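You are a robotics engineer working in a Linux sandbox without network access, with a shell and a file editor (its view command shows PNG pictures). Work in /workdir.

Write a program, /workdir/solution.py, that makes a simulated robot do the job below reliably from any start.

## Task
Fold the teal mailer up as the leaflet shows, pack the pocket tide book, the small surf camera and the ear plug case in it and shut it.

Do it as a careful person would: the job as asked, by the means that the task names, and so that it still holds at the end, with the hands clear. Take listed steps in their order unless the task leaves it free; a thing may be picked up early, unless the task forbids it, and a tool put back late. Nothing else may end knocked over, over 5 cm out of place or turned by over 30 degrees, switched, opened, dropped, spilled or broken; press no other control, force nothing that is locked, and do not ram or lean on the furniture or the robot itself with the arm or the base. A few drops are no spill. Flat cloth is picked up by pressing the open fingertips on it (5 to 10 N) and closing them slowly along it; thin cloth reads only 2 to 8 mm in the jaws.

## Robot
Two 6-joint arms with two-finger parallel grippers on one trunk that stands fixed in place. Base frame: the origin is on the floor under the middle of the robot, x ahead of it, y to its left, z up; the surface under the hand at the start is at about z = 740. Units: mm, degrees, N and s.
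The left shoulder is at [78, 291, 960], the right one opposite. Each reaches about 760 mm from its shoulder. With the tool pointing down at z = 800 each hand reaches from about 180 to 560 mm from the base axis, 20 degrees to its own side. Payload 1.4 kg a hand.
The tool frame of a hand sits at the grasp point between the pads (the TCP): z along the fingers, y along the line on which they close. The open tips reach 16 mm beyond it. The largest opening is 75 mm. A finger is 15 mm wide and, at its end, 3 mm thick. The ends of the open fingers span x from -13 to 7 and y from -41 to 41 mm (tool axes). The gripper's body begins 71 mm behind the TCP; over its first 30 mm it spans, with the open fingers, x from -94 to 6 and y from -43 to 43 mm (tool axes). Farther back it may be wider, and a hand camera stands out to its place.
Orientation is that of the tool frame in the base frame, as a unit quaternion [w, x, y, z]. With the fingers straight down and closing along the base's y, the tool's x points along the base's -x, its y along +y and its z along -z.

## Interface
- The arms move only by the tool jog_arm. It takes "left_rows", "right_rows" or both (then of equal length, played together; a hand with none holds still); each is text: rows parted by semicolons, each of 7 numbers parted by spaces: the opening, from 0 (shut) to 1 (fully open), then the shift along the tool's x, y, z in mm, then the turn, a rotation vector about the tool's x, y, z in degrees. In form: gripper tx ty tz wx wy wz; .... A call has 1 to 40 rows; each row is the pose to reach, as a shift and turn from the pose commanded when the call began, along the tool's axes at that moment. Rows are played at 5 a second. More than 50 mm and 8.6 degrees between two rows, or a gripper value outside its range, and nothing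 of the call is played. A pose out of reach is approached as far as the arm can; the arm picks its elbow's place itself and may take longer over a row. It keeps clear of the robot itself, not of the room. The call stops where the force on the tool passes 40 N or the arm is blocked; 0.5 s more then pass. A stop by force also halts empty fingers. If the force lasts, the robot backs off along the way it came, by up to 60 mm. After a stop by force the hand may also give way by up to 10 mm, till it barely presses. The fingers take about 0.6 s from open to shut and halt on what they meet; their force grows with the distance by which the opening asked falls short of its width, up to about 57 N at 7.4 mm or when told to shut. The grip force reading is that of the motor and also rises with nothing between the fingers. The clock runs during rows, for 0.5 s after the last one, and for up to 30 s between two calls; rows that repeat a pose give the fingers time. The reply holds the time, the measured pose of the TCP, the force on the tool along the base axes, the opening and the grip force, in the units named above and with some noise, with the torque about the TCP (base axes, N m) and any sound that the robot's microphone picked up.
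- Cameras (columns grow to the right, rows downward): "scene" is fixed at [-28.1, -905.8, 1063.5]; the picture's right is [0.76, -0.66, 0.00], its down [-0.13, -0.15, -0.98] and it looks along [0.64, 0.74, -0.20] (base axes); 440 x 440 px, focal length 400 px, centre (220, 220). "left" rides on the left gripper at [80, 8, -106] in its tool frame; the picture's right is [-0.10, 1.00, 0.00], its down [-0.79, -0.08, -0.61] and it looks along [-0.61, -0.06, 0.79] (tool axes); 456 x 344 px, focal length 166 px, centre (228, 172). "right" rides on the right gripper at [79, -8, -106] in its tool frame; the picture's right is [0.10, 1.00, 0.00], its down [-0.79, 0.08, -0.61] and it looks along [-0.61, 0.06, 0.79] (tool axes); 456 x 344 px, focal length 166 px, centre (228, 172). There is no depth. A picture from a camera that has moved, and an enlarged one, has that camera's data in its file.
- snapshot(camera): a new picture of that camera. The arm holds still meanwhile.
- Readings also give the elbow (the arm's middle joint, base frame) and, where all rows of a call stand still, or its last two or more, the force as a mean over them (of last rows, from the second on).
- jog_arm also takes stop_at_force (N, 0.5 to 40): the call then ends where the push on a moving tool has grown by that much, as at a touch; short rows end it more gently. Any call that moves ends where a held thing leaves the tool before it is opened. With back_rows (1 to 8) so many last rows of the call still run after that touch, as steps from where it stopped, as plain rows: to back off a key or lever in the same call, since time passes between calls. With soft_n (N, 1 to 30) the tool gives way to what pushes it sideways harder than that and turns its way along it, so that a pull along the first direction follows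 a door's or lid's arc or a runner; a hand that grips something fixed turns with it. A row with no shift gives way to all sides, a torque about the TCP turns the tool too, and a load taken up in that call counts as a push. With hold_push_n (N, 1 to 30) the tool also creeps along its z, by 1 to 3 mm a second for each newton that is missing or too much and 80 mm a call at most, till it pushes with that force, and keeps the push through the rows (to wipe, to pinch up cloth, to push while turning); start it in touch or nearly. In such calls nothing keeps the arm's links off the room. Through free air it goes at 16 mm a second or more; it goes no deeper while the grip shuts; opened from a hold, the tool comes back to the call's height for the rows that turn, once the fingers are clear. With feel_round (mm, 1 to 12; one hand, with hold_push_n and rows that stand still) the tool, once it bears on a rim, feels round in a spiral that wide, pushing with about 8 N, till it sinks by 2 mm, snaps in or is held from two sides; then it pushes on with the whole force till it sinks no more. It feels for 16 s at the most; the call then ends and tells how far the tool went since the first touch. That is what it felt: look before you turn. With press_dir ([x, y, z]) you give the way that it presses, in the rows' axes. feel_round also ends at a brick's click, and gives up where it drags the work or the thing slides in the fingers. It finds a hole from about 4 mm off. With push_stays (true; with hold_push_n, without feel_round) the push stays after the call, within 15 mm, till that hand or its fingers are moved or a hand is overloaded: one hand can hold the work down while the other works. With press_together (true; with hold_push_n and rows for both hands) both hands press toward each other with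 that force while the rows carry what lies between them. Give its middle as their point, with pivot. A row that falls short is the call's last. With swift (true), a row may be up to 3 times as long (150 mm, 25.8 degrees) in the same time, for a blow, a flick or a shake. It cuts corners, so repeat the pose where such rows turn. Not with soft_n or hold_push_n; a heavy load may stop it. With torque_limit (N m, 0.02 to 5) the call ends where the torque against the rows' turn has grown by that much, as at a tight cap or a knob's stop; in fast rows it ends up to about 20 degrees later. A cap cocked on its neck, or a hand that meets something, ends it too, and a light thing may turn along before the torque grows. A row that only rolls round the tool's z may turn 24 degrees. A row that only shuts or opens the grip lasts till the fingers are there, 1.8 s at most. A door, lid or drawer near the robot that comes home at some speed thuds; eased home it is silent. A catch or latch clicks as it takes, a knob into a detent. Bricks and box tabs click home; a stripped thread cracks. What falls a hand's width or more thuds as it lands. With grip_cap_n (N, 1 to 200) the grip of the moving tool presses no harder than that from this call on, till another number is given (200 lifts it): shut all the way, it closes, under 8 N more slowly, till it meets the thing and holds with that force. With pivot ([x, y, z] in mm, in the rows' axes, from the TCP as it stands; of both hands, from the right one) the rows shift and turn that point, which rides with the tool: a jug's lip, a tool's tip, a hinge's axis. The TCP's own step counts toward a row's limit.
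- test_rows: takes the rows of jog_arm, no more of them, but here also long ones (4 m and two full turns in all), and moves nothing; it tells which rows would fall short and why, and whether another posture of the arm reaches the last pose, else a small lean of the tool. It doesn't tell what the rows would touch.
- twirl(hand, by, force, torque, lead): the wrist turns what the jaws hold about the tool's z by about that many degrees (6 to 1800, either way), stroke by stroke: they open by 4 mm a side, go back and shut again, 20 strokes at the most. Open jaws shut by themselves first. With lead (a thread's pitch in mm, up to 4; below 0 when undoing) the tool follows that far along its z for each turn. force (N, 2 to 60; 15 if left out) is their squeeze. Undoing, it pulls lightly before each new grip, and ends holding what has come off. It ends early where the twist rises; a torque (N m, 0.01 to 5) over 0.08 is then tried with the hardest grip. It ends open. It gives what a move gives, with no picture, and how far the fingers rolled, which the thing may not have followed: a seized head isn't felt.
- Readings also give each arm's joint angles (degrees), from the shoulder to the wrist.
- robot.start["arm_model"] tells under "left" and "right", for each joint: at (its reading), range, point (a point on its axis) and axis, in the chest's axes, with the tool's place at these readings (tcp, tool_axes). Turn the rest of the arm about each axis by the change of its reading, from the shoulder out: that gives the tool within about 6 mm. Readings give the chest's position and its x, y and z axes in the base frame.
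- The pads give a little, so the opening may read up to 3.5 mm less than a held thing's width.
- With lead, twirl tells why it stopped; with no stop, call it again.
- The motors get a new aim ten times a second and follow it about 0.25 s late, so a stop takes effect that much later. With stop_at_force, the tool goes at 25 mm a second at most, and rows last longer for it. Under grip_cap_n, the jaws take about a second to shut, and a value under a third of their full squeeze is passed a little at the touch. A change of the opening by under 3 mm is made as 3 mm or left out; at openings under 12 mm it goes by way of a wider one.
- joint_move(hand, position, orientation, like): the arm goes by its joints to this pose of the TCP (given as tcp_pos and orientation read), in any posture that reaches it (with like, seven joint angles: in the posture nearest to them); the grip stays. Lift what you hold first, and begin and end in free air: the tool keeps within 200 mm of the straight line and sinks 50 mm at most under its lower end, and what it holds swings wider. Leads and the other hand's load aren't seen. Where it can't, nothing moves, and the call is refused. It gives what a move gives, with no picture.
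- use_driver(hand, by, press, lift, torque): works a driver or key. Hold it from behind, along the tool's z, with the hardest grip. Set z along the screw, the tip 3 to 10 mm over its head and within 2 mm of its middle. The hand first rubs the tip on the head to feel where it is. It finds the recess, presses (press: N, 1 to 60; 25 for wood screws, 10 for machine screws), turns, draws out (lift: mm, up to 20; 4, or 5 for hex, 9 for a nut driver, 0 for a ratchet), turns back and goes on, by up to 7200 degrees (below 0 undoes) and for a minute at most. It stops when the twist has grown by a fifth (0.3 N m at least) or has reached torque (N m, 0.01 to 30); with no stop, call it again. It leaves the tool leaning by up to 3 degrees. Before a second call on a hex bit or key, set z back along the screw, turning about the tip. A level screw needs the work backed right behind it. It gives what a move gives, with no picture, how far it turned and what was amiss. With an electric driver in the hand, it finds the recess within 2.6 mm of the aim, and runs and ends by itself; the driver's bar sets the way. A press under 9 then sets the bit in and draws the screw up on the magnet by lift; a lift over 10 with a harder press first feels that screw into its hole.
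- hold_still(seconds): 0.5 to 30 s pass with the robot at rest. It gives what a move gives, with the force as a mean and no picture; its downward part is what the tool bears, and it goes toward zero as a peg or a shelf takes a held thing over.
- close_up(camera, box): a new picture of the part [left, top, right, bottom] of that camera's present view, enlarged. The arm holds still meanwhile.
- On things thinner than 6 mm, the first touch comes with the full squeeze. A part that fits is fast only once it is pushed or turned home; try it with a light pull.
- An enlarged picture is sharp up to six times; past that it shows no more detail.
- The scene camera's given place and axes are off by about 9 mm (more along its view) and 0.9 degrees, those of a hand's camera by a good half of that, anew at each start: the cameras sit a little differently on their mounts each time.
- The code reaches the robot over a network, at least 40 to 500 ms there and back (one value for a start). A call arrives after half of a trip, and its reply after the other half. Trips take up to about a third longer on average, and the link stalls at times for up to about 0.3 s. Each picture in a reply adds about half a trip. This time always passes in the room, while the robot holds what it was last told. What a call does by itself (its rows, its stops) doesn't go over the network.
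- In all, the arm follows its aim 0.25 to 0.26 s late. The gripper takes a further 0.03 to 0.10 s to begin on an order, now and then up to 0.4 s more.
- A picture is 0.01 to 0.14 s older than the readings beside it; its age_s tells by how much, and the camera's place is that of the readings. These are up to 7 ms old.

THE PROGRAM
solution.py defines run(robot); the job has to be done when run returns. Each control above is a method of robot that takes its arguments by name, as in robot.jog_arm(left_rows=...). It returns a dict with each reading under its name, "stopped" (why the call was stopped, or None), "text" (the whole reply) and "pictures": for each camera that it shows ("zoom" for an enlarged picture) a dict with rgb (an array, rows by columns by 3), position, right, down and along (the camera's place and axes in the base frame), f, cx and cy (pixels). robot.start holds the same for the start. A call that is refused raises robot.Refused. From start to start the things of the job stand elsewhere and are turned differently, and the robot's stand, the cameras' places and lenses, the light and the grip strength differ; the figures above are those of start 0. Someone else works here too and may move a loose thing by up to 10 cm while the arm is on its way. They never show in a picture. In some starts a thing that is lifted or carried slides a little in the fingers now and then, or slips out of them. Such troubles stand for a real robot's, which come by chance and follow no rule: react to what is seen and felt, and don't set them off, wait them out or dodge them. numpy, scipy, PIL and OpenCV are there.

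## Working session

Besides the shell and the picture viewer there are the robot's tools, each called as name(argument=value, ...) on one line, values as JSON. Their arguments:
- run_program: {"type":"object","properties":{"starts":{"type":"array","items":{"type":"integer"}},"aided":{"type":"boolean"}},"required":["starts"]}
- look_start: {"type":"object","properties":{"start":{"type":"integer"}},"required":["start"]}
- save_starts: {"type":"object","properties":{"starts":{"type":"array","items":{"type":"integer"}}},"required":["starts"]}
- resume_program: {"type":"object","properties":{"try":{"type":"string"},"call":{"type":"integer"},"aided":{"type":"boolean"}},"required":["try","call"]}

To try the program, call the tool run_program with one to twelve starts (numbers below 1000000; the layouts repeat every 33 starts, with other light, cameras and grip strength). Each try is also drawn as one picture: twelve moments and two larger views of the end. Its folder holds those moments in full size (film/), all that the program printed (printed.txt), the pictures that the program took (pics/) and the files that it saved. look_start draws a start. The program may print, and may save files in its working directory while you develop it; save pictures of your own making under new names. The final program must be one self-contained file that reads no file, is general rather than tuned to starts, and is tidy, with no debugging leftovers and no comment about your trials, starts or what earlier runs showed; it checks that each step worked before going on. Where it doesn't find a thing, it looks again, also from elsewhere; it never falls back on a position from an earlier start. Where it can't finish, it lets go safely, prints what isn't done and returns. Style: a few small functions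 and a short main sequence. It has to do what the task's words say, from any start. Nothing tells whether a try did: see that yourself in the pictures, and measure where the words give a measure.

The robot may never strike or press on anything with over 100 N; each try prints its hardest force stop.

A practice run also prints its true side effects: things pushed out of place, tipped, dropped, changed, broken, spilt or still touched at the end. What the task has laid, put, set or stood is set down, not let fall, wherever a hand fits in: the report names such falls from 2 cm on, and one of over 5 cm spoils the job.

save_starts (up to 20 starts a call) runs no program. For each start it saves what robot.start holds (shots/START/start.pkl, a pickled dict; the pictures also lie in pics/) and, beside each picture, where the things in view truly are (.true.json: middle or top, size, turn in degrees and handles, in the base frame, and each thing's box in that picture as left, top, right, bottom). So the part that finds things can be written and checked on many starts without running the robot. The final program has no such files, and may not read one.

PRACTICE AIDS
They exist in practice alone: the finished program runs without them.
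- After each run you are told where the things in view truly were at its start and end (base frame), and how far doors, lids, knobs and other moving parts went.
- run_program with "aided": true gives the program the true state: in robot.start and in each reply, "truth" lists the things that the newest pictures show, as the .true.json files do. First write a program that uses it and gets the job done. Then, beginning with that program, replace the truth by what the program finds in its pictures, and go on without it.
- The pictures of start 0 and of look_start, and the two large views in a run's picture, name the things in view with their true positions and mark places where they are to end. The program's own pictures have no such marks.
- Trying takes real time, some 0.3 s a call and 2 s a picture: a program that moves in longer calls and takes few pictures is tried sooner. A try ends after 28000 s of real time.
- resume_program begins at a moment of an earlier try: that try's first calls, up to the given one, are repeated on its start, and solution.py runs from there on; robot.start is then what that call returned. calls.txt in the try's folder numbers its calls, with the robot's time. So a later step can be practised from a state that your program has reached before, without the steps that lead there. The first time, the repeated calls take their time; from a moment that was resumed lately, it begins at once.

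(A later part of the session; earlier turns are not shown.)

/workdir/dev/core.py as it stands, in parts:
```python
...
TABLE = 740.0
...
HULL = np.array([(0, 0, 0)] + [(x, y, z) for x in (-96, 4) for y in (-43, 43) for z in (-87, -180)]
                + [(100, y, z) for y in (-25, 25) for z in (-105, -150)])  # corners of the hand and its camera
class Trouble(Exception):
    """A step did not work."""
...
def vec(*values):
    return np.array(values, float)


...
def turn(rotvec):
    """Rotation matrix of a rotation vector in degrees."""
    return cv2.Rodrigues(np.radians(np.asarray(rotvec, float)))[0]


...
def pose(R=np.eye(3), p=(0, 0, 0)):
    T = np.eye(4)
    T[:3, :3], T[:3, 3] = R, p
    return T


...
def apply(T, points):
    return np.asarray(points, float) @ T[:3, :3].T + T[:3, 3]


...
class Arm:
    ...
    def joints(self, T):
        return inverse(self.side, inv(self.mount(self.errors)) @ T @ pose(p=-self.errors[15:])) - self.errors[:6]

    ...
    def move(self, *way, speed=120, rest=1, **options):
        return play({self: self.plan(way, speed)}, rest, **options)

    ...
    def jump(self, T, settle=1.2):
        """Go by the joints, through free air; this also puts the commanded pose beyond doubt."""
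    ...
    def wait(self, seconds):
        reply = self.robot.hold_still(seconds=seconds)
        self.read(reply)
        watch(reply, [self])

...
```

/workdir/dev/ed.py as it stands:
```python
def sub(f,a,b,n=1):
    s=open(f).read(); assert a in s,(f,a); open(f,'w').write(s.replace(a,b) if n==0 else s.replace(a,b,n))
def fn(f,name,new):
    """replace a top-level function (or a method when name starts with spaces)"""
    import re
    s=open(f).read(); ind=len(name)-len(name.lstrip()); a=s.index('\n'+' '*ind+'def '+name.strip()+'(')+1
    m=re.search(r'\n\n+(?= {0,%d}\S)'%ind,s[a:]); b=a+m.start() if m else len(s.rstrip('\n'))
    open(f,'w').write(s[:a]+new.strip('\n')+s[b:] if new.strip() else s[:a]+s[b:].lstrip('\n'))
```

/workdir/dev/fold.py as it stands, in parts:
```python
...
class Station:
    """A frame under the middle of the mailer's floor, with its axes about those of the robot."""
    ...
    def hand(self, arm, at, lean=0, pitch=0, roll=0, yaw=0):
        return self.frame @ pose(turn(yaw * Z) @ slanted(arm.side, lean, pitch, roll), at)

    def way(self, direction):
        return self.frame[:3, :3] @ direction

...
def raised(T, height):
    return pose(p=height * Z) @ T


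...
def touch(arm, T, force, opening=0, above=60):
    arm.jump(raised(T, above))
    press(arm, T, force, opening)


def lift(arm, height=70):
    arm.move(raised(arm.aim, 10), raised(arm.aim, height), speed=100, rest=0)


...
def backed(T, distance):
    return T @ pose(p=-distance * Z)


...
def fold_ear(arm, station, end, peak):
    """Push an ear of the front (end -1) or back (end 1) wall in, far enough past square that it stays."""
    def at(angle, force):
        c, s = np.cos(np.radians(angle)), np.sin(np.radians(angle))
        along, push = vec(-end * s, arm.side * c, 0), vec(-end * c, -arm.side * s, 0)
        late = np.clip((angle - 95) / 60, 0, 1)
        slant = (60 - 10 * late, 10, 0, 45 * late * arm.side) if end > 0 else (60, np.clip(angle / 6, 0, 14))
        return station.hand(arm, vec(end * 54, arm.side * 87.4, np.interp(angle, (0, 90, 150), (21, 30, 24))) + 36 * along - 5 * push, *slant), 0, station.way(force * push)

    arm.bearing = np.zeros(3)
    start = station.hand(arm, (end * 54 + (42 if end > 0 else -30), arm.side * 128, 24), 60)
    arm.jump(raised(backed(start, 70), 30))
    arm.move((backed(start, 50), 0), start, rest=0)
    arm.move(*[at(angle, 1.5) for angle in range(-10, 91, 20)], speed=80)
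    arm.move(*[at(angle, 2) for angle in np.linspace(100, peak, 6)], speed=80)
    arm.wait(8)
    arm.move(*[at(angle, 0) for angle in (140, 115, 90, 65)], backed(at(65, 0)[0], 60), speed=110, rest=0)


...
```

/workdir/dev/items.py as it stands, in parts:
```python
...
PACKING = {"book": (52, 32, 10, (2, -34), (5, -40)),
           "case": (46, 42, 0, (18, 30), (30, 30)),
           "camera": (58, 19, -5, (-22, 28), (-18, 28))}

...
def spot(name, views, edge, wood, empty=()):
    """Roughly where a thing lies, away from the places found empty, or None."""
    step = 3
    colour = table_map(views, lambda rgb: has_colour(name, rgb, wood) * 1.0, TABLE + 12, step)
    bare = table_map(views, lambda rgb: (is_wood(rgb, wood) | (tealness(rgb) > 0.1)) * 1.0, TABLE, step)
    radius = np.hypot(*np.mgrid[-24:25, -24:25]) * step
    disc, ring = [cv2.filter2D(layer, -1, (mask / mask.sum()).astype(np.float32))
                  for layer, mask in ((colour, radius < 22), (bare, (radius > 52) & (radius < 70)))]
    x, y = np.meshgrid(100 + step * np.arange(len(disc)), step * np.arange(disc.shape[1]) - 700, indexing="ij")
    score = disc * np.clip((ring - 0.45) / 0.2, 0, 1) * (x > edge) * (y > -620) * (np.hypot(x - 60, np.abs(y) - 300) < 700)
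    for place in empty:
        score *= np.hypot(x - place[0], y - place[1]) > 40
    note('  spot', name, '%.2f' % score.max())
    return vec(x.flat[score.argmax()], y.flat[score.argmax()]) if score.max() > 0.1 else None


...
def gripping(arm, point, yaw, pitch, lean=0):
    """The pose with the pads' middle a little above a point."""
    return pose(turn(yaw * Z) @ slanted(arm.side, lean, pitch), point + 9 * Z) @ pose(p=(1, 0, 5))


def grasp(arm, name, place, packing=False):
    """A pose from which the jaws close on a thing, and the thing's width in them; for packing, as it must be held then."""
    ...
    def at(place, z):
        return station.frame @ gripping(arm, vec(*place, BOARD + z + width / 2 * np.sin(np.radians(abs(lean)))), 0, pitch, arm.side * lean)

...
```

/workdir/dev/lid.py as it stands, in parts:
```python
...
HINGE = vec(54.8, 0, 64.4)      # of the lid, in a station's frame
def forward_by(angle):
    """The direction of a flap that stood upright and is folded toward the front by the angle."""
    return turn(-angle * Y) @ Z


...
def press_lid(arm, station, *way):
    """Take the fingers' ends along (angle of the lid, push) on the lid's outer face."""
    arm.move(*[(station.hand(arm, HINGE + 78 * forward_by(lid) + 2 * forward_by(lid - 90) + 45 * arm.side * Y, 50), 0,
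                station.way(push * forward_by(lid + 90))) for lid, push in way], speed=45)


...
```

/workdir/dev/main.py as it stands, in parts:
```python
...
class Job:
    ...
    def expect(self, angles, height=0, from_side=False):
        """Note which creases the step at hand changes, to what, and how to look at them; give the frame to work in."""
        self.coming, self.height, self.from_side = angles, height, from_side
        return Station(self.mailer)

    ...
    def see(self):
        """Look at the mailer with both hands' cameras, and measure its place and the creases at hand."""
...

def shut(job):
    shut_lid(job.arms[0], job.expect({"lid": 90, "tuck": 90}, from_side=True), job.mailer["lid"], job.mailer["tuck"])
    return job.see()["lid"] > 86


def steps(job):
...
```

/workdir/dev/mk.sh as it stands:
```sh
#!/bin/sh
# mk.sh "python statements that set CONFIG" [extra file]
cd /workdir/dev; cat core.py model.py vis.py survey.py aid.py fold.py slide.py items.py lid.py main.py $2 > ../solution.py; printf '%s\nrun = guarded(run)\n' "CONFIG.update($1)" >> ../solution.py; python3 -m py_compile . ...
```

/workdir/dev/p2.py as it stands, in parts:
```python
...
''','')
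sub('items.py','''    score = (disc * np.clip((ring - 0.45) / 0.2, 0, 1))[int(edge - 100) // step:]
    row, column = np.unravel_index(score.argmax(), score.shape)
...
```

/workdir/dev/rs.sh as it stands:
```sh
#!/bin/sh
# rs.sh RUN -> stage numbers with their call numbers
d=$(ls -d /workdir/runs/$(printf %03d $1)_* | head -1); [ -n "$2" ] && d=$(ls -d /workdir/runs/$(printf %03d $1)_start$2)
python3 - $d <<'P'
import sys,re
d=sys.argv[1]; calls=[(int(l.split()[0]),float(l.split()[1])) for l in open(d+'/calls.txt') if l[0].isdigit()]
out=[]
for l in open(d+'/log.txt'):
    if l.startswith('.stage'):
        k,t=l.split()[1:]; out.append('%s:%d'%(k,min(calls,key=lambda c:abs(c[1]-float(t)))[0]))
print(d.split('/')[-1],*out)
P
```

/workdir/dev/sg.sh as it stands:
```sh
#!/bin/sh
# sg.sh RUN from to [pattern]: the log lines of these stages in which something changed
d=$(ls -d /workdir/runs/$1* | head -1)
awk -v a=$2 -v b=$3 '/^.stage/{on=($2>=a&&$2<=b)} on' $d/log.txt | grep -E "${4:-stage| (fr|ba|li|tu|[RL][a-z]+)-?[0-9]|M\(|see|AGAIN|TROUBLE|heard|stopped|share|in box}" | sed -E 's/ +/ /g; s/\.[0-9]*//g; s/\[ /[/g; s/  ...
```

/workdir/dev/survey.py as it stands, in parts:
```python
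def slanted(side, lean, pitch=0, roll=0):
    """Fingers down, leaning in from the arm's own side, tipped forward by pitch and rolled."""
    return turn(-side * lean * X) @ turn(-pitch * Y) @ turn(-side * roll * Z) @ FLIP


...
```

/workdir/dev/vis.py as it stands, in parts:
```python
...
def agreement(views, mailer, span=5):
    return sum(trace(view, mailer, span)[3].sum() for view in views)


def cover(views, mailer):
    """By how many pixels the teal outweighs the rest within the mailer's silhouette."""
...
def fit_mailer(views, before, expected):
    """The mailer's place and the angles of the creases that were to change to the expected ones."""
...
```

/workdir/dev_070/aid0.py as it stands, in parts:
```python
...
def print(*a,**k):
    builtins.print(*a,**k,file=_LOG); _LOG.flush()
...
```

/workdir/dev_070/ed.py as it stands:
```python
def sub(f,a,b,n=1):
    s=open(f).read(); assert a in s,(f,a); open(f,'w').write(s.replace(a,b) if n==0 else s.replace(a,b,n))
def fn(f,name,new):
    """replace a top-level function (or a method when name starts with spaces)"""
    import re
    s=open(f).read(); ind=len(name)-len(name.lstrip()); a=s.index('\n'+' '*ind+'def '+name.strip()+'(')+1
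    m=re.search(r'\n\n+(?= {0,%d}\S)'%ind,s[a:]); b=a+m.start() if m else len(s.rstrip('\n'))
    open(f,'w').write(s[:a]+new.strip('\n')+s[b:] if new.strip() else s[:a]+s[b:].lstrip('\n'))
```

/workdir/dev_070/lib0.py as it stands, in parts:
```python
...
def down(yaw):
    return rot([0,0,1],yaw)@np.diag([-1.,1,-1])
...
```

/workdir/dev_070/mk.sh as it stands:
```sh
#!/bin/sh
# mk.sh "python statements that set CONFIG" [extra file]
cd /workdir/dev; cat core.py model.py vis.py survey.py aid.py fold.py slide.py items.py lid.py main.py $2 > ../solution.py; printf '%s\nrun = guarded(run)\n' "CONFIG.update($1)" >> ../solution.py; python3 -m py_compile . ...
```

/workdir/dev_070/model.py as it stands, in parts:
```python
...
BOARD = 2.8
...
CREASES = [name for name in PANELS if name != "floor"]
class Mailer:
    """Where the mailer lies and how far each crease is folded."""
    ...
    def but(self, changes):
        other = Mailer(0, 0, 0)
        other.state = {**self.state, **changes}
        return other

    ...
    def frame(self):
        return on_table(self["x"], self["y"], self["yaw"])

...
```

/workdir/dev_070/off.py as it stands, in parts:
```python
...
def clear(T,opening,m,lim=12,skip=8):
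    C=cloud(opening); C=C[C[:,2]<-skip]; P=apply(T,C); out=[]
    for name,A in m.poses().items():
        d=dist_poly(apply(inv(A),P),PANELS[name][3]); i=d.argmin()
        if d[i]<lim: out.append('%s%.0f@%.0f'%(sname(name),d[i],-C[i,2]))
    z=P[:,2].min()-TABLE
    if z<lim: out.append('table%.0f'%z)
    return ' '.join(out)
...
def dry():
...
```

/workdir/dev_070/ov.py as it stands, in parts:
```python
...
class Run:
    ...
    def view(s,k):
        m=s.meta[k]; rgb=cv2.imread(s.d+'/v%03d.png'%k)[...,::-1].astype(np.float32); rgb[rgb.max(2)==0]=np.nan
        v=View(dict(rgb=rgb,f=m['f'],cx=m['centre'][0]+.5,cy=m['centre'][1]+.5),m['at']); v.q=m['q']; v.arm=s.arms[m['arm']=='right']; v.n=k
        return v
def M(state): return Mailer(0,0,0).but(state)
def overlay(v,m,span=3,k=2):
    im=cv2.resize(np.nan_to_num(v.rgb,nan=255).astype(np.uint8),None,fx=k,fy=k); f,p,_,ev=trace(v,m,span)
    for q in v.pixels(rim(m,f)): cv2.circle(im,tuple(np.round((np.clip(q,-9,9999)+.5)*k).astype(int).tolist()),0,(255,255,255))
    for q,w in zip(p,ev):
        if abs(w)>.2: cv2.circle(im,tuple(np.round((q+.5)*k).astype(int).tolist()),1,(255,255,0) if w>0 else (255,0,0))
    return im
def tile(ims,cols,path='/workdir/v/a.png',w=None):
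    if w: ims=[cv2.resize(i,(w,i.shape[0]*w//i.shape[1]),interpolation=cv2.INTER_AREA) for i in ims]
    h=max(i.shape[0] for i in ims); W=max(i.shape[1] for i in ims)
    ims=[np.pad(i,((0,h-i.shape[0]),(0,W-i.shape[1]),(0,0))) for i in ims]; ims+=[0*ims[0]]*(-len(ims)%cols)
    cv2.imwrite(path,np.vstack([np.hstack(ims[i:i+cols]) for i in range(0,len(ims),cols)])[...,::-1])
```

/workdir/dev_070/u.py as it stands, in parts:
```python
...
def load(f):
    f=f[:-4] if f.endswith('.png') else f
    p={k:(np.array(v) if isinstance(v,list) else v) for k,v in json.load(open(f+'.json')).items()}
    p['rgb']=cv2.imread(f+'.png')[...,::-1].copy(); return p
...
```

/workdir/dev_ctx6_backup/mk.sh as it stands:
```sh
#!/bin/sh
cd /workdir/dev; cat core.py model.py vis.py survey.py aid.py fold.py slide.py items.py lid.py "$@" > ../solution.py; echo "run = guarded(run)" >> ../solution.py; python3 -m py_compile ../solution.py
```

```bash
cd /workdir/dev; python3 - <<'E'
from ed import *
sub('items.py',''' * (np.hypot(x - 60, np.abs(y) - 300) < 700)''',''' * np.interp(np.hypot(x - 60, np.abs(y) - 300), (600, 720, 721), (1, 0.2, 0))''')
sub('items.py','''"case": (46, 42, 0, (18, 30), (30, 30))''','''"case": (46, 42, 0, (16, 30), (30, 30))''')
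sub('items.py','''(-22, 28), (-18, 28))''','''(-23, 28), (-15, 28))''')
sub('fold.py','''+ 36 * along - 5 * push, *slant), 0, station.way(force * push)

    arm.bearing = np.zeros(3)
    start = station.hand(arm, (end * 54 + (42 if end > 0 else -30), arm.side * 128, 24), 60)''','''+ min(29 + angle / 15, 35) * along - 5 * push, *slant), 0, station.way(force * push)

    arm.bearing = np.zeros(3)
    start = station.hand(arm, (end * 54 + (42 if end > 0 else -32), arm.side * 118, 24), 60)''')
sub('fold.py','''    arm.move(*[at(angle, 2) for angle in np.linspace(100, peak, 6)], speed=80)
    arm.wait(8)
    arm.move(*[at(angle, 0) for angle in (140, 115, 90, 65)], backed(at(65, 0)[0], 60), speed=110, rest=0)''','''    if np.linalg.norm((arm.at - arm.aim)[:3, 3]) < 11:      # else the finger is caught, and would overturn the wall
        arm.move(*[at(angle, 2) for angle in np.linspace(100, peak, 6)], speed=80)
        arm.wait(8)
        arm.move(at(140, 0), at(115, 0), speed=110, rest=0)
    arm.move(at(90, 0), at(65, 0), backed(at(65, 0)[0], 60), speed=110, rest=0)''')
fn('lid.py','shut_lid','''
def lead_tuck(arm, station, lid, tuck):
    """Pinch lid and tuck flap together and lead the flap in behind the front wall, while the other hand steadies the mailer."""
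    def pinching(lid, tuck, pitch, clear, force):
        front = HINGE + 104.7 * forward_by(lid) + 43 * forward_by(lid + tuck) + 2 * forward_by(lid + tuck - 90) + 15 * arm.side * Y
        out, across = forward_by(lid - 90), forward_by(pitch - 90)
        opening = min((clear + 1.5 - (front - HINGE) @ out) / (across @ out), 72)
        return station.frame @ pose(turn(-pitch * Y) @ slanted(arm.side, 20, 0, 90), front + opening / 2 * across), opening, station.way(force)

    def carry(*angles):
        for angle in angles:
            arm.move(pinching(angle, 116, angle - 15, 0, 2.9 * forward_by(angle + 90) - (2 - angle / 50) * forward_by(angle)), speed=50)

    other, upright = arm.other, lid < 25
    on_wall = station.hand(other, (-25, other.side * 80, 71), 68)
    if upright:
        touch(other, on_wall, -8 * Z, above=40)
    first, opening, _ = pinching(lid, min(tuck, 88) - 15, max(lid - 35, 8), 20, 0 * Z)
    arm.jump(raised(first, 30))
    arm.move((raised(first, 25), opening), first, rest=0)
    lid = min(lid, 40)
    arm.move(*[pinching(lid, angle, max(lid - behind, pitch), clear, force * forward_by(192)) for angle, behind, pitch, clear, force in (
        (85, 35, 4, 10, 0.5), (98, 28, 0, 4, 1.5), (110, 22, -4, 1, 2), (116, 17, -8, 0, 2))], speed=50)
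    if upright:
        carry(*np.linspace(lid + 10, 37, 3))
        other.move(raised(on_wall, 10), backed(raised(on_wall, 25), 60), speed=80, rest=0)
    carry(50, 63)
    other.jump(station.hand(other, (20, 150 * other.side, 175), 50), 0.5)
    press_lid(other, station, (40, 0), (50, 0), (62, 3), (71, 3.5))
    arm.move((backed(arm.at, 6), arm.opening + 8), speed=40, rest=2)
    arm.move(raised(backed(arm.aim, 15), 5), raised(backed(arm.aim, 70), 20), speed=60)


def shut_lid(arm, station, lid, tuck):
    """Press the lid home, once its flap is in; tell whether it went all the way down."""
    if lid < 60:
        lead_tuck(arm.other, station, lid, tuck)
    else:
        arm.jump(station.hand(arm, (20, 150 * arm.side, 175), 50), 0.5)
        press_lid(arm, station, (40, 0), (50, 0), (62, 1))
    press_lid(arm, station, (78, 4), (91, 5), (91, 9))
    arm.wait(4)
    home = arm.at[2, 3] < TABLE + 74
    lift(arm)
    return home
''')
fn('main.py','shut','''
def shut(job):
    home = shut_lid(job.arms[1], job.expect({"lid": 90, "tuck": 90}, from_side=True), job.mailer["lid"], job.mailer["tuck"])
    return job.see()["lid"] > 86 and home
''')
E
python3 - <<'E'
from ov import *
R=Run('105_start11'); x=[r for r in R.records if r['kind']=='mailer'][-1]; vs=[R.view(k) for k in x['views']]
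f=fit_mailer(vs,M(x['before']),x['coming']); print(f['lid'],f['tuck'],[(a,round(cover(vs,f.but({'lid':a,'tuck':t}))),round(agreement(vs,f.but({'lid':a,'tuck':t})))) for a,t in ((107,86),(90,90),(80,97),(75,101),(70,105))])
tile([overlay(v,f,3,1) for v in vs],4,w=330)
rob,arms=dry(); m=Mailer(445,95,-90).but({n:90 for n in CREASES if n not in('lid','tuck') and n[0]!='wing'}); S=Station(m)
for name,arm in (('case',arms[0]),('camera',arms[1])):
    w,pitch,lean,first,last=PACKING[name]
    for p in (first,last):
        T=S.frame@gripping(arm,vec(*p,BOARD+w/2*np.sin(np.radians(abs(lean)))),0,pitch,arm.side*lean); print(name,p,clear(T,w+8,m,14),arm.joints(T).round())
m=m.but({'tuck':116,('wing',1):92,('wing',-1):92}); T=S.hand(arms[1],(-25,-80,71),68); print(arms[1].joints(T).round(),[(a,clear(T,0,m.but({'lid':a}),12,0)) for a in (0,30,37,42)])
E
```

```text
107.19592419164238 87.72107960862787 [(107, 86326, 427), (90, 86584, 330), (80, 87600, 352), (75, 86789, 340), (70, 84751, 224)]
case (16, 30) fl10@11 fr11@88 Lfe13@60 Lt10@71 Li10@60 table13 [ 29.  34. 124. -17. 109.  22.]
case (30, 30) fl10@11 fr4@105 li2@80 Lfe13@60 Lw6@80 Lt10@71 Li10@60 table13 [ 28.  36. 121. -15. 108.  22.]
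camera (-23, 28) fl12@11 fr5@67 li10@80 [ 50.  69.  46.  49. 101.  49.]
camera (-15, 28) fl12@11 fr12@69 li2@80 [ 49.  71.  41.  51. 101.  48.]
[ 20.  50. 104. -14.  29.  44.] [(0, 'Rfe8@4 Ro5@8 Rt4@4 Ri4@4'), (30, 'Rfe8@4 Rw5@4 Ro5@8 Rt4@4 Ri4@4'), (37, 'Rfe8@4 Rw3@4 Ro5@8 Rt4@4 Ri4@4'), (42, 'Rfe8@4 Rw3@4 Ro5@8 Rt4@4 Ri4@4')]
```

View /workdir/v/a.png

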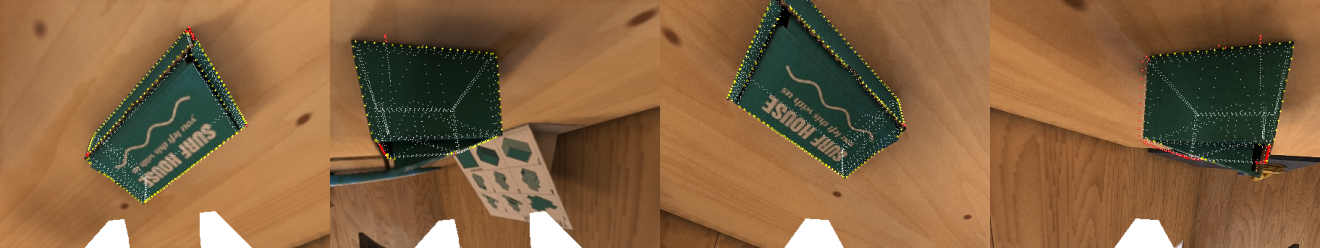

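```bash
cd /workdir/dev; python3 - <<'E'
from ed import *
sub('items.py','''(-23, 28), (-15, 28))''','''(-23, 28), (-17, 28))''')
E
for s in 21 11 17 6 9 20; do echo -n "$s: "; ./rs.sh 105 $s | tr '\n' ' ' | grep -o "1[5-9]:[0-9]*\|2[01]:[0-9]*" | tr '\n' ' '; echo; done; ./mk.sh 'resume=("105_start21",21)'
```

```text
21: 15:572 16:603 17:634 18:670 19:739 20:772 21:807 
11: 15:578 16:609 17:640 18:673 19:704 20:737 21:772 
17: 15:537 16:568 17:602 18:635 19:666 20:699 21:734 
6: 15:539 16:570 17:666 18:702 19:758 20:791 21:826 
9: 15:585 16:616 
20: 15:555 16:586 17:617 18:650 19:681 20:747 21:782 
```

resume_program(try="105_start21", call=807, aided=true)

```text
start 21: the program ran to its end; ended at 1600 s after 44 calls; force stops 0; side effects: none; picture: runs/106_start21/film.png
truly, at the start (base frame, mm): teal mailer middle [506.0, 23.0, 741.0], turned 28.0 degrees; pocket tide book middle [522.0, 325.0, 748.0], turned 86.0 degrees; teal mailer inside top [504.0, 26.0, 743.0], turned 28.0 degrees; small surf camera middle [462.0, -305.0, 752.0], turned -48.0 degrees; ear plug case middle [272.0, 409.0, 749.0], turned -27.0 degrees; teal mailer left inner wall middle [337.0, -67.0, 741.0], turned to 0.0 degrees (shut 90.0, open 0.0); teal mailer tuck flap middle [390.0, 244.0, 741.0], turned to -0.0 degrees (shut 90.0, open 0.0); teal mailer left wall top middle [367.0, -51.0, 741.0], turned to 0.0 degrees (shut 90.0, open 0.0); teal mailer left outer wall middle [398.0, -34.0, 741.0], turned to -0.0 degrees (shut 90.0, open 0.0); teal mailer lid middle [427.0, 173.0, 741.0], turned to -0.0 degrees (shut 90.0, open 0.0); teal mailer left lid wing middle [336.0, 125.0, 741.0], turned to 0.0 degrees (shut 90.0, open 0.0); teal mailer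 left front ear middle [447.0, -103.0, 741.0], turned to -0.0 degrees (shut 90.0, open 0.0); teal mailer left back ear middle [369.0, 45.0, 741.0], turned to 0.0 degrees (shut 90.0, open 0.0); teal mailer right lid wing middle [518.0, 221.0, 741.0], turned to 0.0 degrees (shut 90.0, open 0.0); teal mailer back wall middle [466.0, 99.0, 741.0], turned to -0.0 degrees (shut 90.0, open 0.0); teal mailer right back ear middle [565.0, 149.0, 741.0], turned to 0.0 degrees (shut 90.0, open 0.0)
truly, at the end (base frame, mm): teal mailer middle [436.0, 98.0, 741.0], turned -91.0 degrees; pocket tide book middle [437.0, 61.0, 751.0], turned -1.0 degrees; teal mailer inside top [440.0, 98.0, 743.0], turned -91.0 degrees; small surf camera middle [413.0, 129.0, 755.0], turned -91.0 degrees; ear plug case middle [460.0, 130.0, 752.0], turned -140.0 degrees; teal mailer left wall top middle [438.0, 186.0, 805.0], turned to 86.6 degrees (shut 90.0, open 0.0); teal mailer left front ear middle [407.0, 186.0, 772.0], turned to 89.5 degrees (shut 90.0, open 0.0); teal mailer left outer wall middle [438.0, 189.0, 773.0], turned to 89.6 degrees (shut 90.0, open 0.0); teal mailer left inner wall middle [438.0, 182.0, 774.0], turned to 92.8 degrees (shut 90.0, open 0.0); teal mailer left lid wing middle [439.0, 176.0, 779.0], turned to 93.2 degrees (shut 90.0, open 0.0); teal mailer left back ear middle [467.0, 185.0, 771.0], turned to 89.5 degrees (shut 90.0, open 0.0); teal mailer front wall middle [382.0, 99.0, 773.0], turned to 89.2 degrees (shut 90.0, open 0.0); teal mailer tuck flap middle [385.0, 99.0, 772.0], turned to 88.3 degrees (shut 90.0, open 0.0); teal mailer lid middle [437.0, 98.0, 802.0], turned to 91.3 degrees (shut 90.0, open 0.0); teal mailer back wall middle [490.0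, 97.0, 773.0], turned to 91.2 degrees (shut 90.0, open 0.0); teal mailer right wall top middle [435.0, 10.0, 805.0], turned to 87.9 degrees (shut 90.0, open 0.0)
truly, parts that move: teal mailer left inner wall turns from 90 (shut) to 0 (open) degrees: 0 at the start, -0.1 to 111.3 on the way, 92.8 at the end; teal mailer tuck flap turns from 90 (shut) to 0 (open) degrees: -0 at the start, -1.1 to 143.1 on the way, 88.3 at the end; teal mailer left wall top turns from 90 (shut) to 0 (open) degrees: 0 at the start, -0.1 to 98.2 on the way, 86.6 at the end; teal mailer left outer wall turns from 90 (shut) to 0 (open) degrees: -0 at the start, -0 to 90.5 on the way, 89.6 at the end; teal mailer lid turns from 90 (shut) to 0 (open) degrees: -0 at the start, -8.2 to 91.4 on the way, 91.3 at the end; teal mailer left lid wing turns from 90 (shut) to 0 (open) degrees: 0 at the start, 0 to 157.9 on the way, 93.2 at the end; teal mailer left front ear turns from 90 (shut) to 0 (open) degrees: -0 at the start, -9.5 to 156.7 on the way, 89.5 at the end; teal mailer left back ear turns from 90 (shut) to 0 (open) degrees: 0 at the start, -43.7 to 156.2 on the way, 89.5 at the end
```

```bash
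cd /workdir/dev; sed 's/  */ /g' ../runs/106_start21/log.txt | cut -c1-170 | head -34
```

```text
.stage 21 1518.3
.t1522 r[414.6 7.7 855.1] e[0. 1.7 4.1] F[-2. 0. 1.] w34
.t1523 r[410.9 6.1 817.4] e[-3.8 0.1 -3.6] F[-4. -1. 1.] w0
.t1526 r[412.7 6.2 805.1] e[-1.9 0.2 -5.9] F[-2. -0. 10.] w0
 touch right -8.0 63.2
.t1529 l[491. 97.4 965.2] e[-1. -0.8 3.6] F[-4. 1. -2.] w0 H[-2. -0. 10.]
.t1531 l[490.7 97.8 929.4] e[-1.4 -0.4 -2.2] F[ 5. -3. 2.] w62 H[-1. -2. 10.]
.t1534 l[479.1 98.1 887.9] e[-1.9 -0.5 -2.3] F[-5. 0. -1.] w40 H[-2. -1. 9.] li2 tu124
.t1536 l[460.6 99.6 879.3] e[-6.2 0.4 -3.5] F[ 7. -1. 3.] w41 H[-2. -1. 9.] li11
.t1538 l[446. 99.4 867.9] e[-2.5 -0.4 -4.8] F[ 6. -1. 2.] w41 H[-2. -2. 9.] li25
.t1540 l[432.2 100.1 854.2] e[-1.1 -0.3 -4.3] F[ 5. -1. 0.] w41 H[-2. -1. 9.] li39
.t1542 r[411. -49.6 857.2] e[-1.5 -0. -1.3] F[ 1. 1. -3.] w0
.t1544 l[420.1 100.3 839. ] e[-2.7 -0.5 -3.7] F[ 4. -1. 1.] w41 M(438 97 -91 t0) li52
.t1546 l[411.5 100.5 817.2] e[-4.7 -0.6 -7.5] F[2. 0. 4.] w41 li69 tu120
.t1548 r[456.9 -65.2 915.2] e[-0.1 0.3 0.2] F[-3. 0. 0.] w0
.t1553 r[422.2 38.3 825.8] e[-0.5 -2.5 -5.9] F[ 4. -0. 4.] w0 li76 tu123
.t1555 l[409.5 102.5 823.4] e[ 1.8 -0.5 2. ] F[ 1. -2. -2.] w50 tu115
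.t1558 l[363.2 128.6 889.8] e[ 2.3 -0.1 3.2] F[ 3. -1. -1.] w50 M(436 98 -91 t0) tu101
.t1560 r[415.1 37.1 803.8] e[-2.6 -3.9 -1.3] F[ 0. -2. 13.] w0 li91 tu88
.t1565 r[415.1 37.1 803.8] e[-2.6 -3.9 -1.3] F[ 0. -2. 12.] w0
.t1567 r[417.1 39.7 875.1] e[-0.6 -1.3 0. ] F[-1. -0. -2.] w0
.t1570 r[ 273.1 -380.1 973.5] e[ 3.1 -0.1 -1.5] F[ 3. -0. 1.] w0
.t1574 l[ 387.4 123.1 1009.1] e[-0.2 1.1 1.1] F[-4. 1. -3.] w50
.t1577 l[437.6 275.9 945.7] e[ 0.1 0.9 -4.3] F[2. 2. 0.] w50
.t1580 l[435.6 276.1 867.5] e[-2. 1.1 -2.5] F[1. 0. 2.] w50
.t1582 l[438. 275.8 951.7] e[0.4 0.8 1.7] F[-2. -3. -1.] w50
.t1584 l[270. 380.1 969.9] e[ 0. 0.1 -5.1] F[ 0. 0. -1.] w50
.t1588 r[ 385.5 52. 1011.5] e[-2.1 3.9 3.5] F[ 1. -0. 0.] w0
.t1592 r[ 438. -103.4 945.5] e[ 0.4 1.5 -4.5] F[ 3. 1. -1.] w0
.t1595 r[ 435.7 -102.8 867. ] e[-1.9 2.1 -3. ] F[-0. 1. 1.] w0
.t1597 r[ 437.8 -103.3 947.7] e[ 0.3 1.6 -2.3] F[ 3. 2. -2.] w0
.t1600 r[ 269.5 -378.9 969.3] e[-0.5 1.1 -5.7] F[ 0. 0. -2.] w0
 see (438 87 -92) err(0 1 0) li91/108 tu88/82
OK shutting the lid t1600
```

```bash
cd /workdir/dev; python3 - <<'E'
from ed import *
sub('lid.py','carry(50, 63)','carry(49, 61)')
sub('lid.py','(50, 0), (62, 3), (71, 3.5))','(50, 0), (60, 3), (67, 3.5))')
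E
./mk.sh 'resume=("105_start9",16)'
```

```text
(no output)
```

resume_program(try="105_start9", call=616, aided=true)

```text
start 9: the program ran to its end; ended at 1471 s after 292 calls; force stops 5, the hardest at 40 N; side effects: none; picture: runs/107_start9/film.png
truly, at the start (base frame, mm): teal mailer middle [394.0, -67.0, 741.0], turned -76.0 degrees; pocket tide book middle [475.0, 265.0, 748.0], turned 149.0 degrees; teal mailer inside top [398.0, -66.0, 743.0], turned -76.0 degrees; small surf camera middle [335.0, -362.0, 752.0], turned -117.0 degrees; ear plug case middle [301.0, 332.0, 749.0], turned 177.0 degrees; teal mailer left inner wall middle [347.0, 118.0, 741.0], turned to 0.0 degrees (shut 90.0, open 0.0); teal mailer left wall top middle [355.0, 85.0, 741.0], turned to 0.0 degrees (shut 90.0, open 0.0); teal mailer left outer wall middle [364.0, 51.0, 741.0], turned to -0.0 degrees (shut 90.0, open 0.0); teal mailer left front ear middle [285.0, 19.0, 741.0], turned to -0.0 degrees (shut 90.0, open 0.0); teal mailer left back ear middle [448.0, 61.0, 741.0], turned to 0.0 degrees (shut 90.0, open 0.0); teal mailer front wall middle [312.0, -89.0, 741.0], turned to 0.0 degrees (shut 90.0, open 0.0); teal mailer right front ear middle [341.0, -196.0, 741.0], turned to -0.0 degrees (shut 90.0, open 0.0); teal mailer left lid wing middle [533.0, 74.0, 741.0], turned to 0.0 degrees (shut 90.0, open 0.0); teal mailer right outer wall middle [425.0, -186.0, 741.0], turned to -0.0 degrees (shut 90.0, open 0.0); teal mailer back wall middle [477.0, -46.0, 741.0], turned to -0.0 degrees (shut 90.0, open 0.0); teal mailer right wall top middle [434.0, -220.0, 741.0], turned to 0.0 degrees (shut 90.0, open 0.0)
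truly, at the end (base frame, mm): teal mailer middle [437.0, 96.0, 741.0], turned -91.0 degrees; pocket tide book middle [433.0, 54.0, 751.0], turned 179.0 degrees; teal mailer inside top [441.0, 96.0, 743.0], turned -91.0 degrees; small surf camera middle [335.0, -362.0, 752.0], turned -117.0 degrees; ear plug case middle [339.0, 568.0, 749.0], turned 173.0 degrees; teal mailer left wall top middle [439.0, 183.0, 805.0], turned to 89.3 degrees (shut 90.0, open 0.0); teal mailer left lid wing middle [495.0, 197.0, 857.0], turned to 0.4 degrees (shut 90.0, open 0.0); teal mailer left outer wall middle [439.0, 187.0, 773.0], turned to 89.6 degrees (shut 90.0, open 0.0); teal mailer left inner wall middle [439.0, 180.0, 774.0], turned to 90.0 degrees (shut 90.0, open 0.0); teal mailer tuck flap middle [494.0, 94.0, 937.0], turned to 0.6 degrees (shut 90.0, open 0.0); teal mailer front wall middle [383.0, 97.0, 773.0], turned to 89.4 degrees (shut 90.0, open 0.0); teal mailer lid middle [493.0, 95.0, 857.0], turned to -0.4 degrees (shut 90.0, open 0.0); leaflet middle [645.0, -439.0, 873.0], turned -102.0 degrees; teal mailer back wall middle [491.0, 95.0, 773.0], turned to 89.4 degrees (shut 90.0, open 0.0); teal mailer right wall top middle [435.0, 8.0, 805.0], turned to 89.9 degrees (shut 90.0, open 0.0); teal mailer right lid wing middle [490.0, -8.0, 857.0], turned to 0.1 degrees (shut 90.0, open 0.0)
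truly, parts that move: teal mailer left inner wall turns from 90 (shut) to 0 (open) degrees: 0 at the start, -0.1 to 110.9 on the way, 90 at the end; teal mailer left wall top turns from 90 (shut) to 0 (open) degrees: 0 at the start, -0.2 to 92.4 on the way, 89.3 at the end; teal mailer left outer wall turns from 90 (shut) to 0 (open) degrees: -0 at the start, -0 to 90.8 on the way, 89.6 at the end; teal mailer left front ear turns from 90 (shut) to 0 (open) degrees: -0 at the start, -8.8 to 155.8 on the way, 89.5 at the end; teal mailer left back ear turns from 90 (shut) to 0 (open) degrees: 0 at the start, -63.2 to 170.9 on the way, 89.5 at the end; teal mailer front wall turns from 90 (shut) to 0 (open) degrees: 0 at the start, 0 to 140.4 on the way, 89.4 at the end; teal mailer right front ear turns from 90 (shut) to 0 (open) degrees: -0 at the start, -8.8 to 154.5 on the way, 89.5 at the end; teal mailer left lid wing turns from 90 (shut) to 0 (open) degrees: 0 at the start, 0 to 0.5 on the way, 0.4 at the end
Not done: packing the case, and the steps after it.
```

```bash
cd /workdir/dev; python3 sm.py 107; grep -E "^  (err|share)" ../runs/107_start9/log.txt | tr '\n' ';'; ./sg.sh 107_start9 21 22 | cut -c1-120 | head -16
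```

```text
107_start9 ->  |  | 
  TROUBLE facing stopped in row 8 (left hand):  40 N (the readings are from after the stop); the commanded pose is now the measured one
  TROUBLE facing stopped in row 8 (left hand):  40 N (the readings are from after the stop); the commanded pose is now the measured one
  TROUBLE facing stopped in row 8 (left hand):  40 N (the readings are from after the stop); the commanded pose is now the measured one
  TROUBLE facing stopped in row 8 (left hand):  40 N (the readings are from after the stop); the commanded pose is now the measured one
  TROUBLE facing stopped in row 8 (left hand):  40 N (the readings are from after the stop); the commanded pose is now the measured one
  err [7.9 3. ] -73;  share case 0.00 v3;  err [8.1 2.9] -86;  share case 0.00 v13;  err [7.9 2.8] 10;  share case 0.00 v23;  err [7.6 2.3] -86;  share case 0.00 v33;  err [8.1 2.8] 57;
```

```bash
cd /workdir/dev; sed 's/  */ /g' ../runs/107_start9/log.txt | cut -c1-140 | head -11; grep -h -B1 -A0 "calibration" ../runs/105_start9/log.txt | cut -c1-330; grep touch ../runs/105_start9/log.txt | awk '{printf "%s%s/%s ", substr($2,1,1), $3, $4}'; python3 - <<'E'
from ov import *
R=Run('105_start9'); a=R.arms[0]; st=pickle.load(open(R.d+'/stage16.pkl','rb')); print(st['places'])
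T,w=grasp(a,'case',vec(354,563,0),True); print(T.round(2),a.joints(T).round()); print((apply(T,HULL)[:,2]-TABLE).round()); print(apply(T,(80,8,-122))[2]-TABLE)
E
```

```text
.stage 16 1103.5
.t1106 r[ 272.1 -382.7 973.2] e[ 2.1 -2.7 -1.8] F[ 2. -0. 0.] w30
.t1107 l[272.5 381.9 974.3] e[-2.5 -2. -0.4] F[ 1. -0. -0.] w75
.t1110 l[341.4 555.5 835.8] e[-2.8 -3.9 1.8] F[-3. -3. 0.] w75
 located case [ 0.7 346.6 560.4 96.7]
 err [7.9 3. ] -73
.t1113 l[329. 543.9 801.3] e[ 0.3 -0.2 -3. ] F[ 2. 1. -2.] w75
.t1115 l[341.1 555. 762.2] e[-2.5 -2.6 -3.8] F[-1. 1. 3.] w75
.t1117 l[346.8 564.5 750.3] e[0. 0. 0.] F[ 1. 0. -0.] w48 |stopped in row 8 (left hand): the force on the tool passed its limit at 40 N (the
TROUBLE facing stopped in row 8 (left hand): the force on the tool passed its limit at 40 N (the readings are from after the stop); the comm
AGAIN packing the case
sight [ 2.3  4.7 -4.9] [-0.   0.5  0.  -0.6]
calibration 18 [ 0.2 -0.4  0.4 -1.4 -1.5 -1.9 -0.1  1.  -1.1  0.6 -0.7 -0.   0.3 -0.5  0.   2.2  0.8 -5.2] [-0.4 -1.   1.1 -1.1 -0.   1.4  0.1 -1.   1.2 -0.3 -0.1 -0.  -0.4  0.2  0.   2.9 -0.1 -2.4] [0.9 1.5 0.8 0.3 0.2 0.2]
calibration 18 [ 0.1 -0.4  0.3 -1.3 -1.5 -1.8 -0.   1.2 -1.2  0.6 -0.7 -0.   0.3 -0.6  0.   2.2  0.9 -5.2] [-0.4 -1.   0.9 -1.  -0.   1.4  0.  -1.2  1.  -0.3 -0.1 -0.  -0.4  0.2  0.   2.8 -0.1 -2.1] [1.  1.5 0.8 0.3 0.2 0.2]
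l-3.0/6.8 r-3.0/4.6 l-3.0/5.4 r-3.0/6.0 r-15.0/3.9 l-5.0/8.8 r-15.0/4.4 l-5.0/8.7 l-13.0/5.2 r-14.0/6.0 l-14.0/4.3 l-14.0/4.4 l-14.0/4.5 r-5.0/5.4 r-14.0/6.2 l-5.0/8.7 r-14.0/6.2 l-14.0/4.5 {'book': None, 'case': array([345., 560.,   0.]), 'camera': array([ 331., -364.])}
[[ -0.6  -0.7   0.5 355.9]
 [ -0.5   0.8   0.5 564.7]
 [ -0.7   0.   -0.7 744.6]
 [  0.    0.    0.    1. ]] [-42.  31. 137. -27.  92.   2.]
[  5. 134. 203. 134. 203.  67. 136.  67. 136.  16.  49.  16.  49.]
41.74836546578763
```

View /workdir/runs/107_start9/film.png

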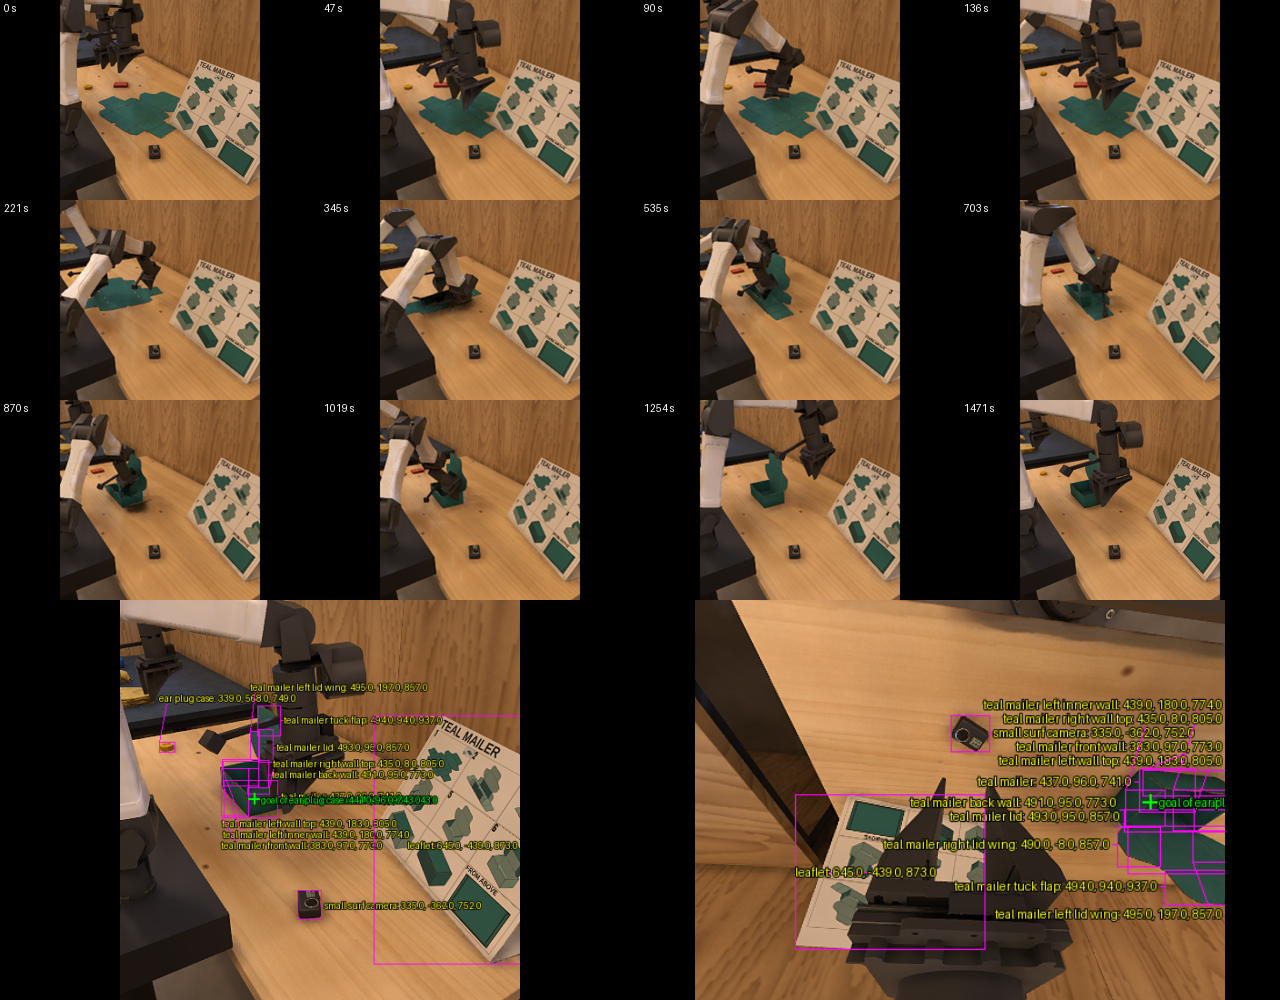

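```bash
cd /workdir/dev; python3 - <<'E'
from ed import *
fn('items.py','take','''
def take(arm, name, T, width):
    arm.jump(raised(backed(T, 40), 30), 0.5)
    arm.move((raised(backed(T, 10), 14), 75), speed=80, rest=0)
    arm.move(T, speed=18, rest=2)
    clear = raised(T, max(arm.at[2, 3] - T[2, 3], 0) + 2)      # of the table, should the fingers have met it
    arm.move(clear, speed=18)
    arm.move(*[(clear, opening) for opening in np.arange(67, width - 12, -8)], (clear, 0), rest=3)
    if abs(arm.width - width) > 7:
        raise Trouble(f"the {name} was not between the jaws")
    arm.taken_at = T
    arm.move(raised(T, 16), speed=40, rest=0)
''')
E
./mk.sh 'resume=("105_start9",16)'
```

```text
(no output)
```

resume_program(try="105_start9", call=616, aided=true)

```text
start 9: the program ran to its end; ended at 1529 s after 248 calls; force stops 0; side effects: none; picture: runs/108_start9/film.png
truly, at the start (base frame, mm): teal mailer middle [394.0, -67.0, 741.0], turned -76.0 degrees; pocket tide book middle [475.0, 265.0, 748.0], turned 149.0 degrees; teal mailer inside top [398.0, -66.0, 743.0], turned -76.0 degrees; small surf camera middle [335.0, -362.0, 752.0], turned -117.0 degrees; ear plug case middle [301.0, 332.0, 749.0], turned 177.0 degrees; teal mailer left inner wall middle [347.0, 118.0, 741.0], turned to 0.0 degrees (shut 90.0, open 0.0); teal mailer left wall top middle [355.0, 85.0, 741.0], turned to 0.0 degrees (shut 90.0, open 0.0); teal mailer left outer wall middle [364.0, 51.0, 741.0], turned to -0.0 degrees (shut 90.0, open 0.0); teal mailer left front ear middle [285.0, 19.0, 741.0], turned to -0.0 degrees (shut 90.0, open 0.0); teal mailer left back ear middle [448.0, 61.0, 741.0], turned to 0.0 degrees (shut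 90.0, open 0.0); teal mailer front wall middle [312.0, -89.0, 741.0], turned to 0.0 degrees (shut 90.0, open 0.0); teal mailer right front ear middle [341.0, -196.0, 741.0], turned to -0.0 degrees (shut 90.0, open 0.0); teal mailer left lid wing middle [533.0, 74.0, 741.0], turned to 0.0 degrees (shut 90.0, open 0.0); teal mailer right outer wall middle [425.0, -186.0, 741.0], turned to -0.0 degrees (shut 90.0, open 0.0); teal mailer back wall middle [477.0, -46.0, 741.0], turned to -0.0 degrees (shut 90.0, open 0.0); teal mailer right wall top middle [434.0, -220.0, 741.0], turned to 0.0 degrees (shut 90.0, open 0.0)
truly, at the end (base frame, mm): teal mailer middle [438.0, 95.0, 741.0], turned -91.0 degrees; pocket tide book middle [434.0, 50.0, 751.0], turned 178.0 degrees; teal mailer inside top [442.0, 95.0, 743.0], turned -91.0 degrees; ear plug case middle [463.0, 123.0, 752.0], turned 128.0 degrees; teal mailer left wall top middle [440.0, 183.0, 805.0], turned to 87.9 degrees (shut 90.0, open 0.0); teal mailer left outer wall middle [440.0, 186.0, 773.0], turned to 89.6 degrees (shut 90.0, open 0.0); teal mailer left inner wall middle [440.0, 179.0, 774.0], turned to 91.4 degrees (shut 90.0, open 0.0); teal mailer left lid wing middle [441.0, 172.0, 779.0], turned to 94.9 degrees (shut 90.0, open 0.0); teal mailer front wall middle [384.0, 96.0, 773.0], turned to 89.2 degrees (shut 90.0, open 0.0); teal mailer tuck flap middle [387.0, 96.0, 772.0], turned to 88.3 degrees (shut 90.0, open 0.0); teal mailer lid middle [439.0, 95.0, 802.0], turned to 91.3 degrees (shut 90.0, open 0.0); leaflet middle [645.0, -439.0, 873.0], turned -102.0 degrees; teal mailer back wall middle [492.0, 94.0, 773.0], turned to 91.2 degrees (shut 90.0, open 0.0); teal mailer right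 wall top middle [436.0, 7.0, 805.0], turned to 89.8 degrees (shut 90.0, open 0.0)
truly, parts that move: teal mailer left inner wall turns from 90 (shut) to 0 (open) degrees: 0 at the start, 0 to 91.4 on the way, 91.4 at the end; teal mailer left wall top turns from 90 (shut) to 0 (open) degrees: 0 at the start, 0 to 90.1 on the way, 87.9 at the end; teal mailer left outer wall turns from 90 (shut) to 0 (open) degrees: -0 at the start, -0 to 89.6 on the way, 89.6 at the end; teal mailer left front ear turns from 90 (shut) to 0 (open) degrees: -0 at the start, -0 to 89.5 on the way, 89.5 at the end; teal mailer left back ear turns from 90 (shut) to 0 (open) degrees: 0 at the start, 0 to 0 on the way, 0 at the end; teal mailer front wall turns from 90 (shut) to 0 (open) degrees: 0 at the start, 0 to 89.5 on the way, 89.2 at the end; teal mailer right front ear turns from 90 (shut) to 0 (open) degrees: -0 at the start, -0 to 89.5 on the way, 89.5 at the end; teal mailer left lid wing turns from 90 (shut) to 0 (open) degrees: 0 at the start, 0 to 161.5 on the way, 94.9 at the end
```

```bash
cd /workdir/dev; python3 sm.py 108; sed 's/  */ /g' ../runs/108_start9/log.txt | cut -c1-140 | sed -n 7,16p;  ./sg.sh 108_start9 21 22 | cut -c1-120 | head -16
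```

```text
108_start9 -> shutting the lid t1529 |  | [-1 -44 11] 179 0 ; [23 27 12] 125 0 ; [-20 22 15] -94 0
  AGAIN folding the tuck flap | see (446 94 -93) err(0 -2 -1) li-0/1 tu61/58
  ?see (441 94 -91) err(2 0 -1) li91/106 tu88/86 after folding the lid's left wi
.t1113 l[328.5 544.1 801.8] e[ 0.1 0.3 -2.6] F[ 1. 2. -2.] w75
.t1115 l[339.5 554.9 762. ] e[-3.8 -2.5 -4. ] F[-0. -0. 4.] w75
.t1117 l[345. 559.8 749.4] e[-3.1 -2.1 4.8] F[-7. -7. 14.] w75
.t1118 l[345.3 560.3 750.7] e[-2.9 -1.5 -0.8] F[-1. -1. -1.] w75
.t1121 l[345.5 560.6 751. ] e[-2.6 -1.2 -0.5] F[ 1. -1. 0.] w44
.t1122 l[348. 562.4 759.9] e[-0.2 0.6 -0.7] F[-1. 0. -3.] w44
.t1123 l[348.4 561.5 782.7] e[ 0.3 -0.3 0.1] F[-2. -2. -1.] w44
.t1127 l[458.3 122.7 824. ] e[-0.9 0.2 -3.4] F[-2. 2. -0.] w44
.t1129 l[455. 124.3 750.3] e[-4.2 1.8 -5.1] F[-0. 0. 2.] w44
.t1131 l[472.3 122.2 749.7] e[-0.9 0.1 2.2] F[-3. 2. 4.] w44 M(443 97 -93 t0)
stage 21 1454
t1471 l[481 101 887] e[-1 -1 -1] F[-5 1 0] w41 li2 tu126
t1472 l[462 102 881] e[-5 -1 -0] F[7 -2 3] w41 ba91 li12 tu123
t1474 l[448 102 870] e[-2 -1 -2] F[5 -2 2] w41 li25
t1476 l[436 103 858] e[0 -1 0] F[5 -1 1] w41 li36
t1479 l[423 104 842] e[-2 -0 -1] F[3 -1 2] w41 M(441 94 -91 t0) fr90 li50
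t1481 l[414 105 820] e[-5 0 -7] F[1 -1 3] w41 li68 tu119
t1483 r[457 -61 910] e[-1 -0 -4] F[-2 -1 -1] w0 M(439 94 -91 t0)
t1488 r[423 41 831] e[-3 -3 -5] F[3 0 3] w0 li74
t1489 l[410 107 825] e[1 -1 3] F[2 -2 -1] w51 tu111
t1492 l[364 134 891] e[0 -0 1] F[2 -1 -1] w51 tu102
t1494 r[416 43 806] e[-3 -1 1] F[-2 -4 13] w0 li91 tu88
 see (441 94 -91) err(2 0 -1) li91/106 tu88/86
```

```bash
cd /workdir/dev; ./mk.sh ""
```

```text
(no output)
```

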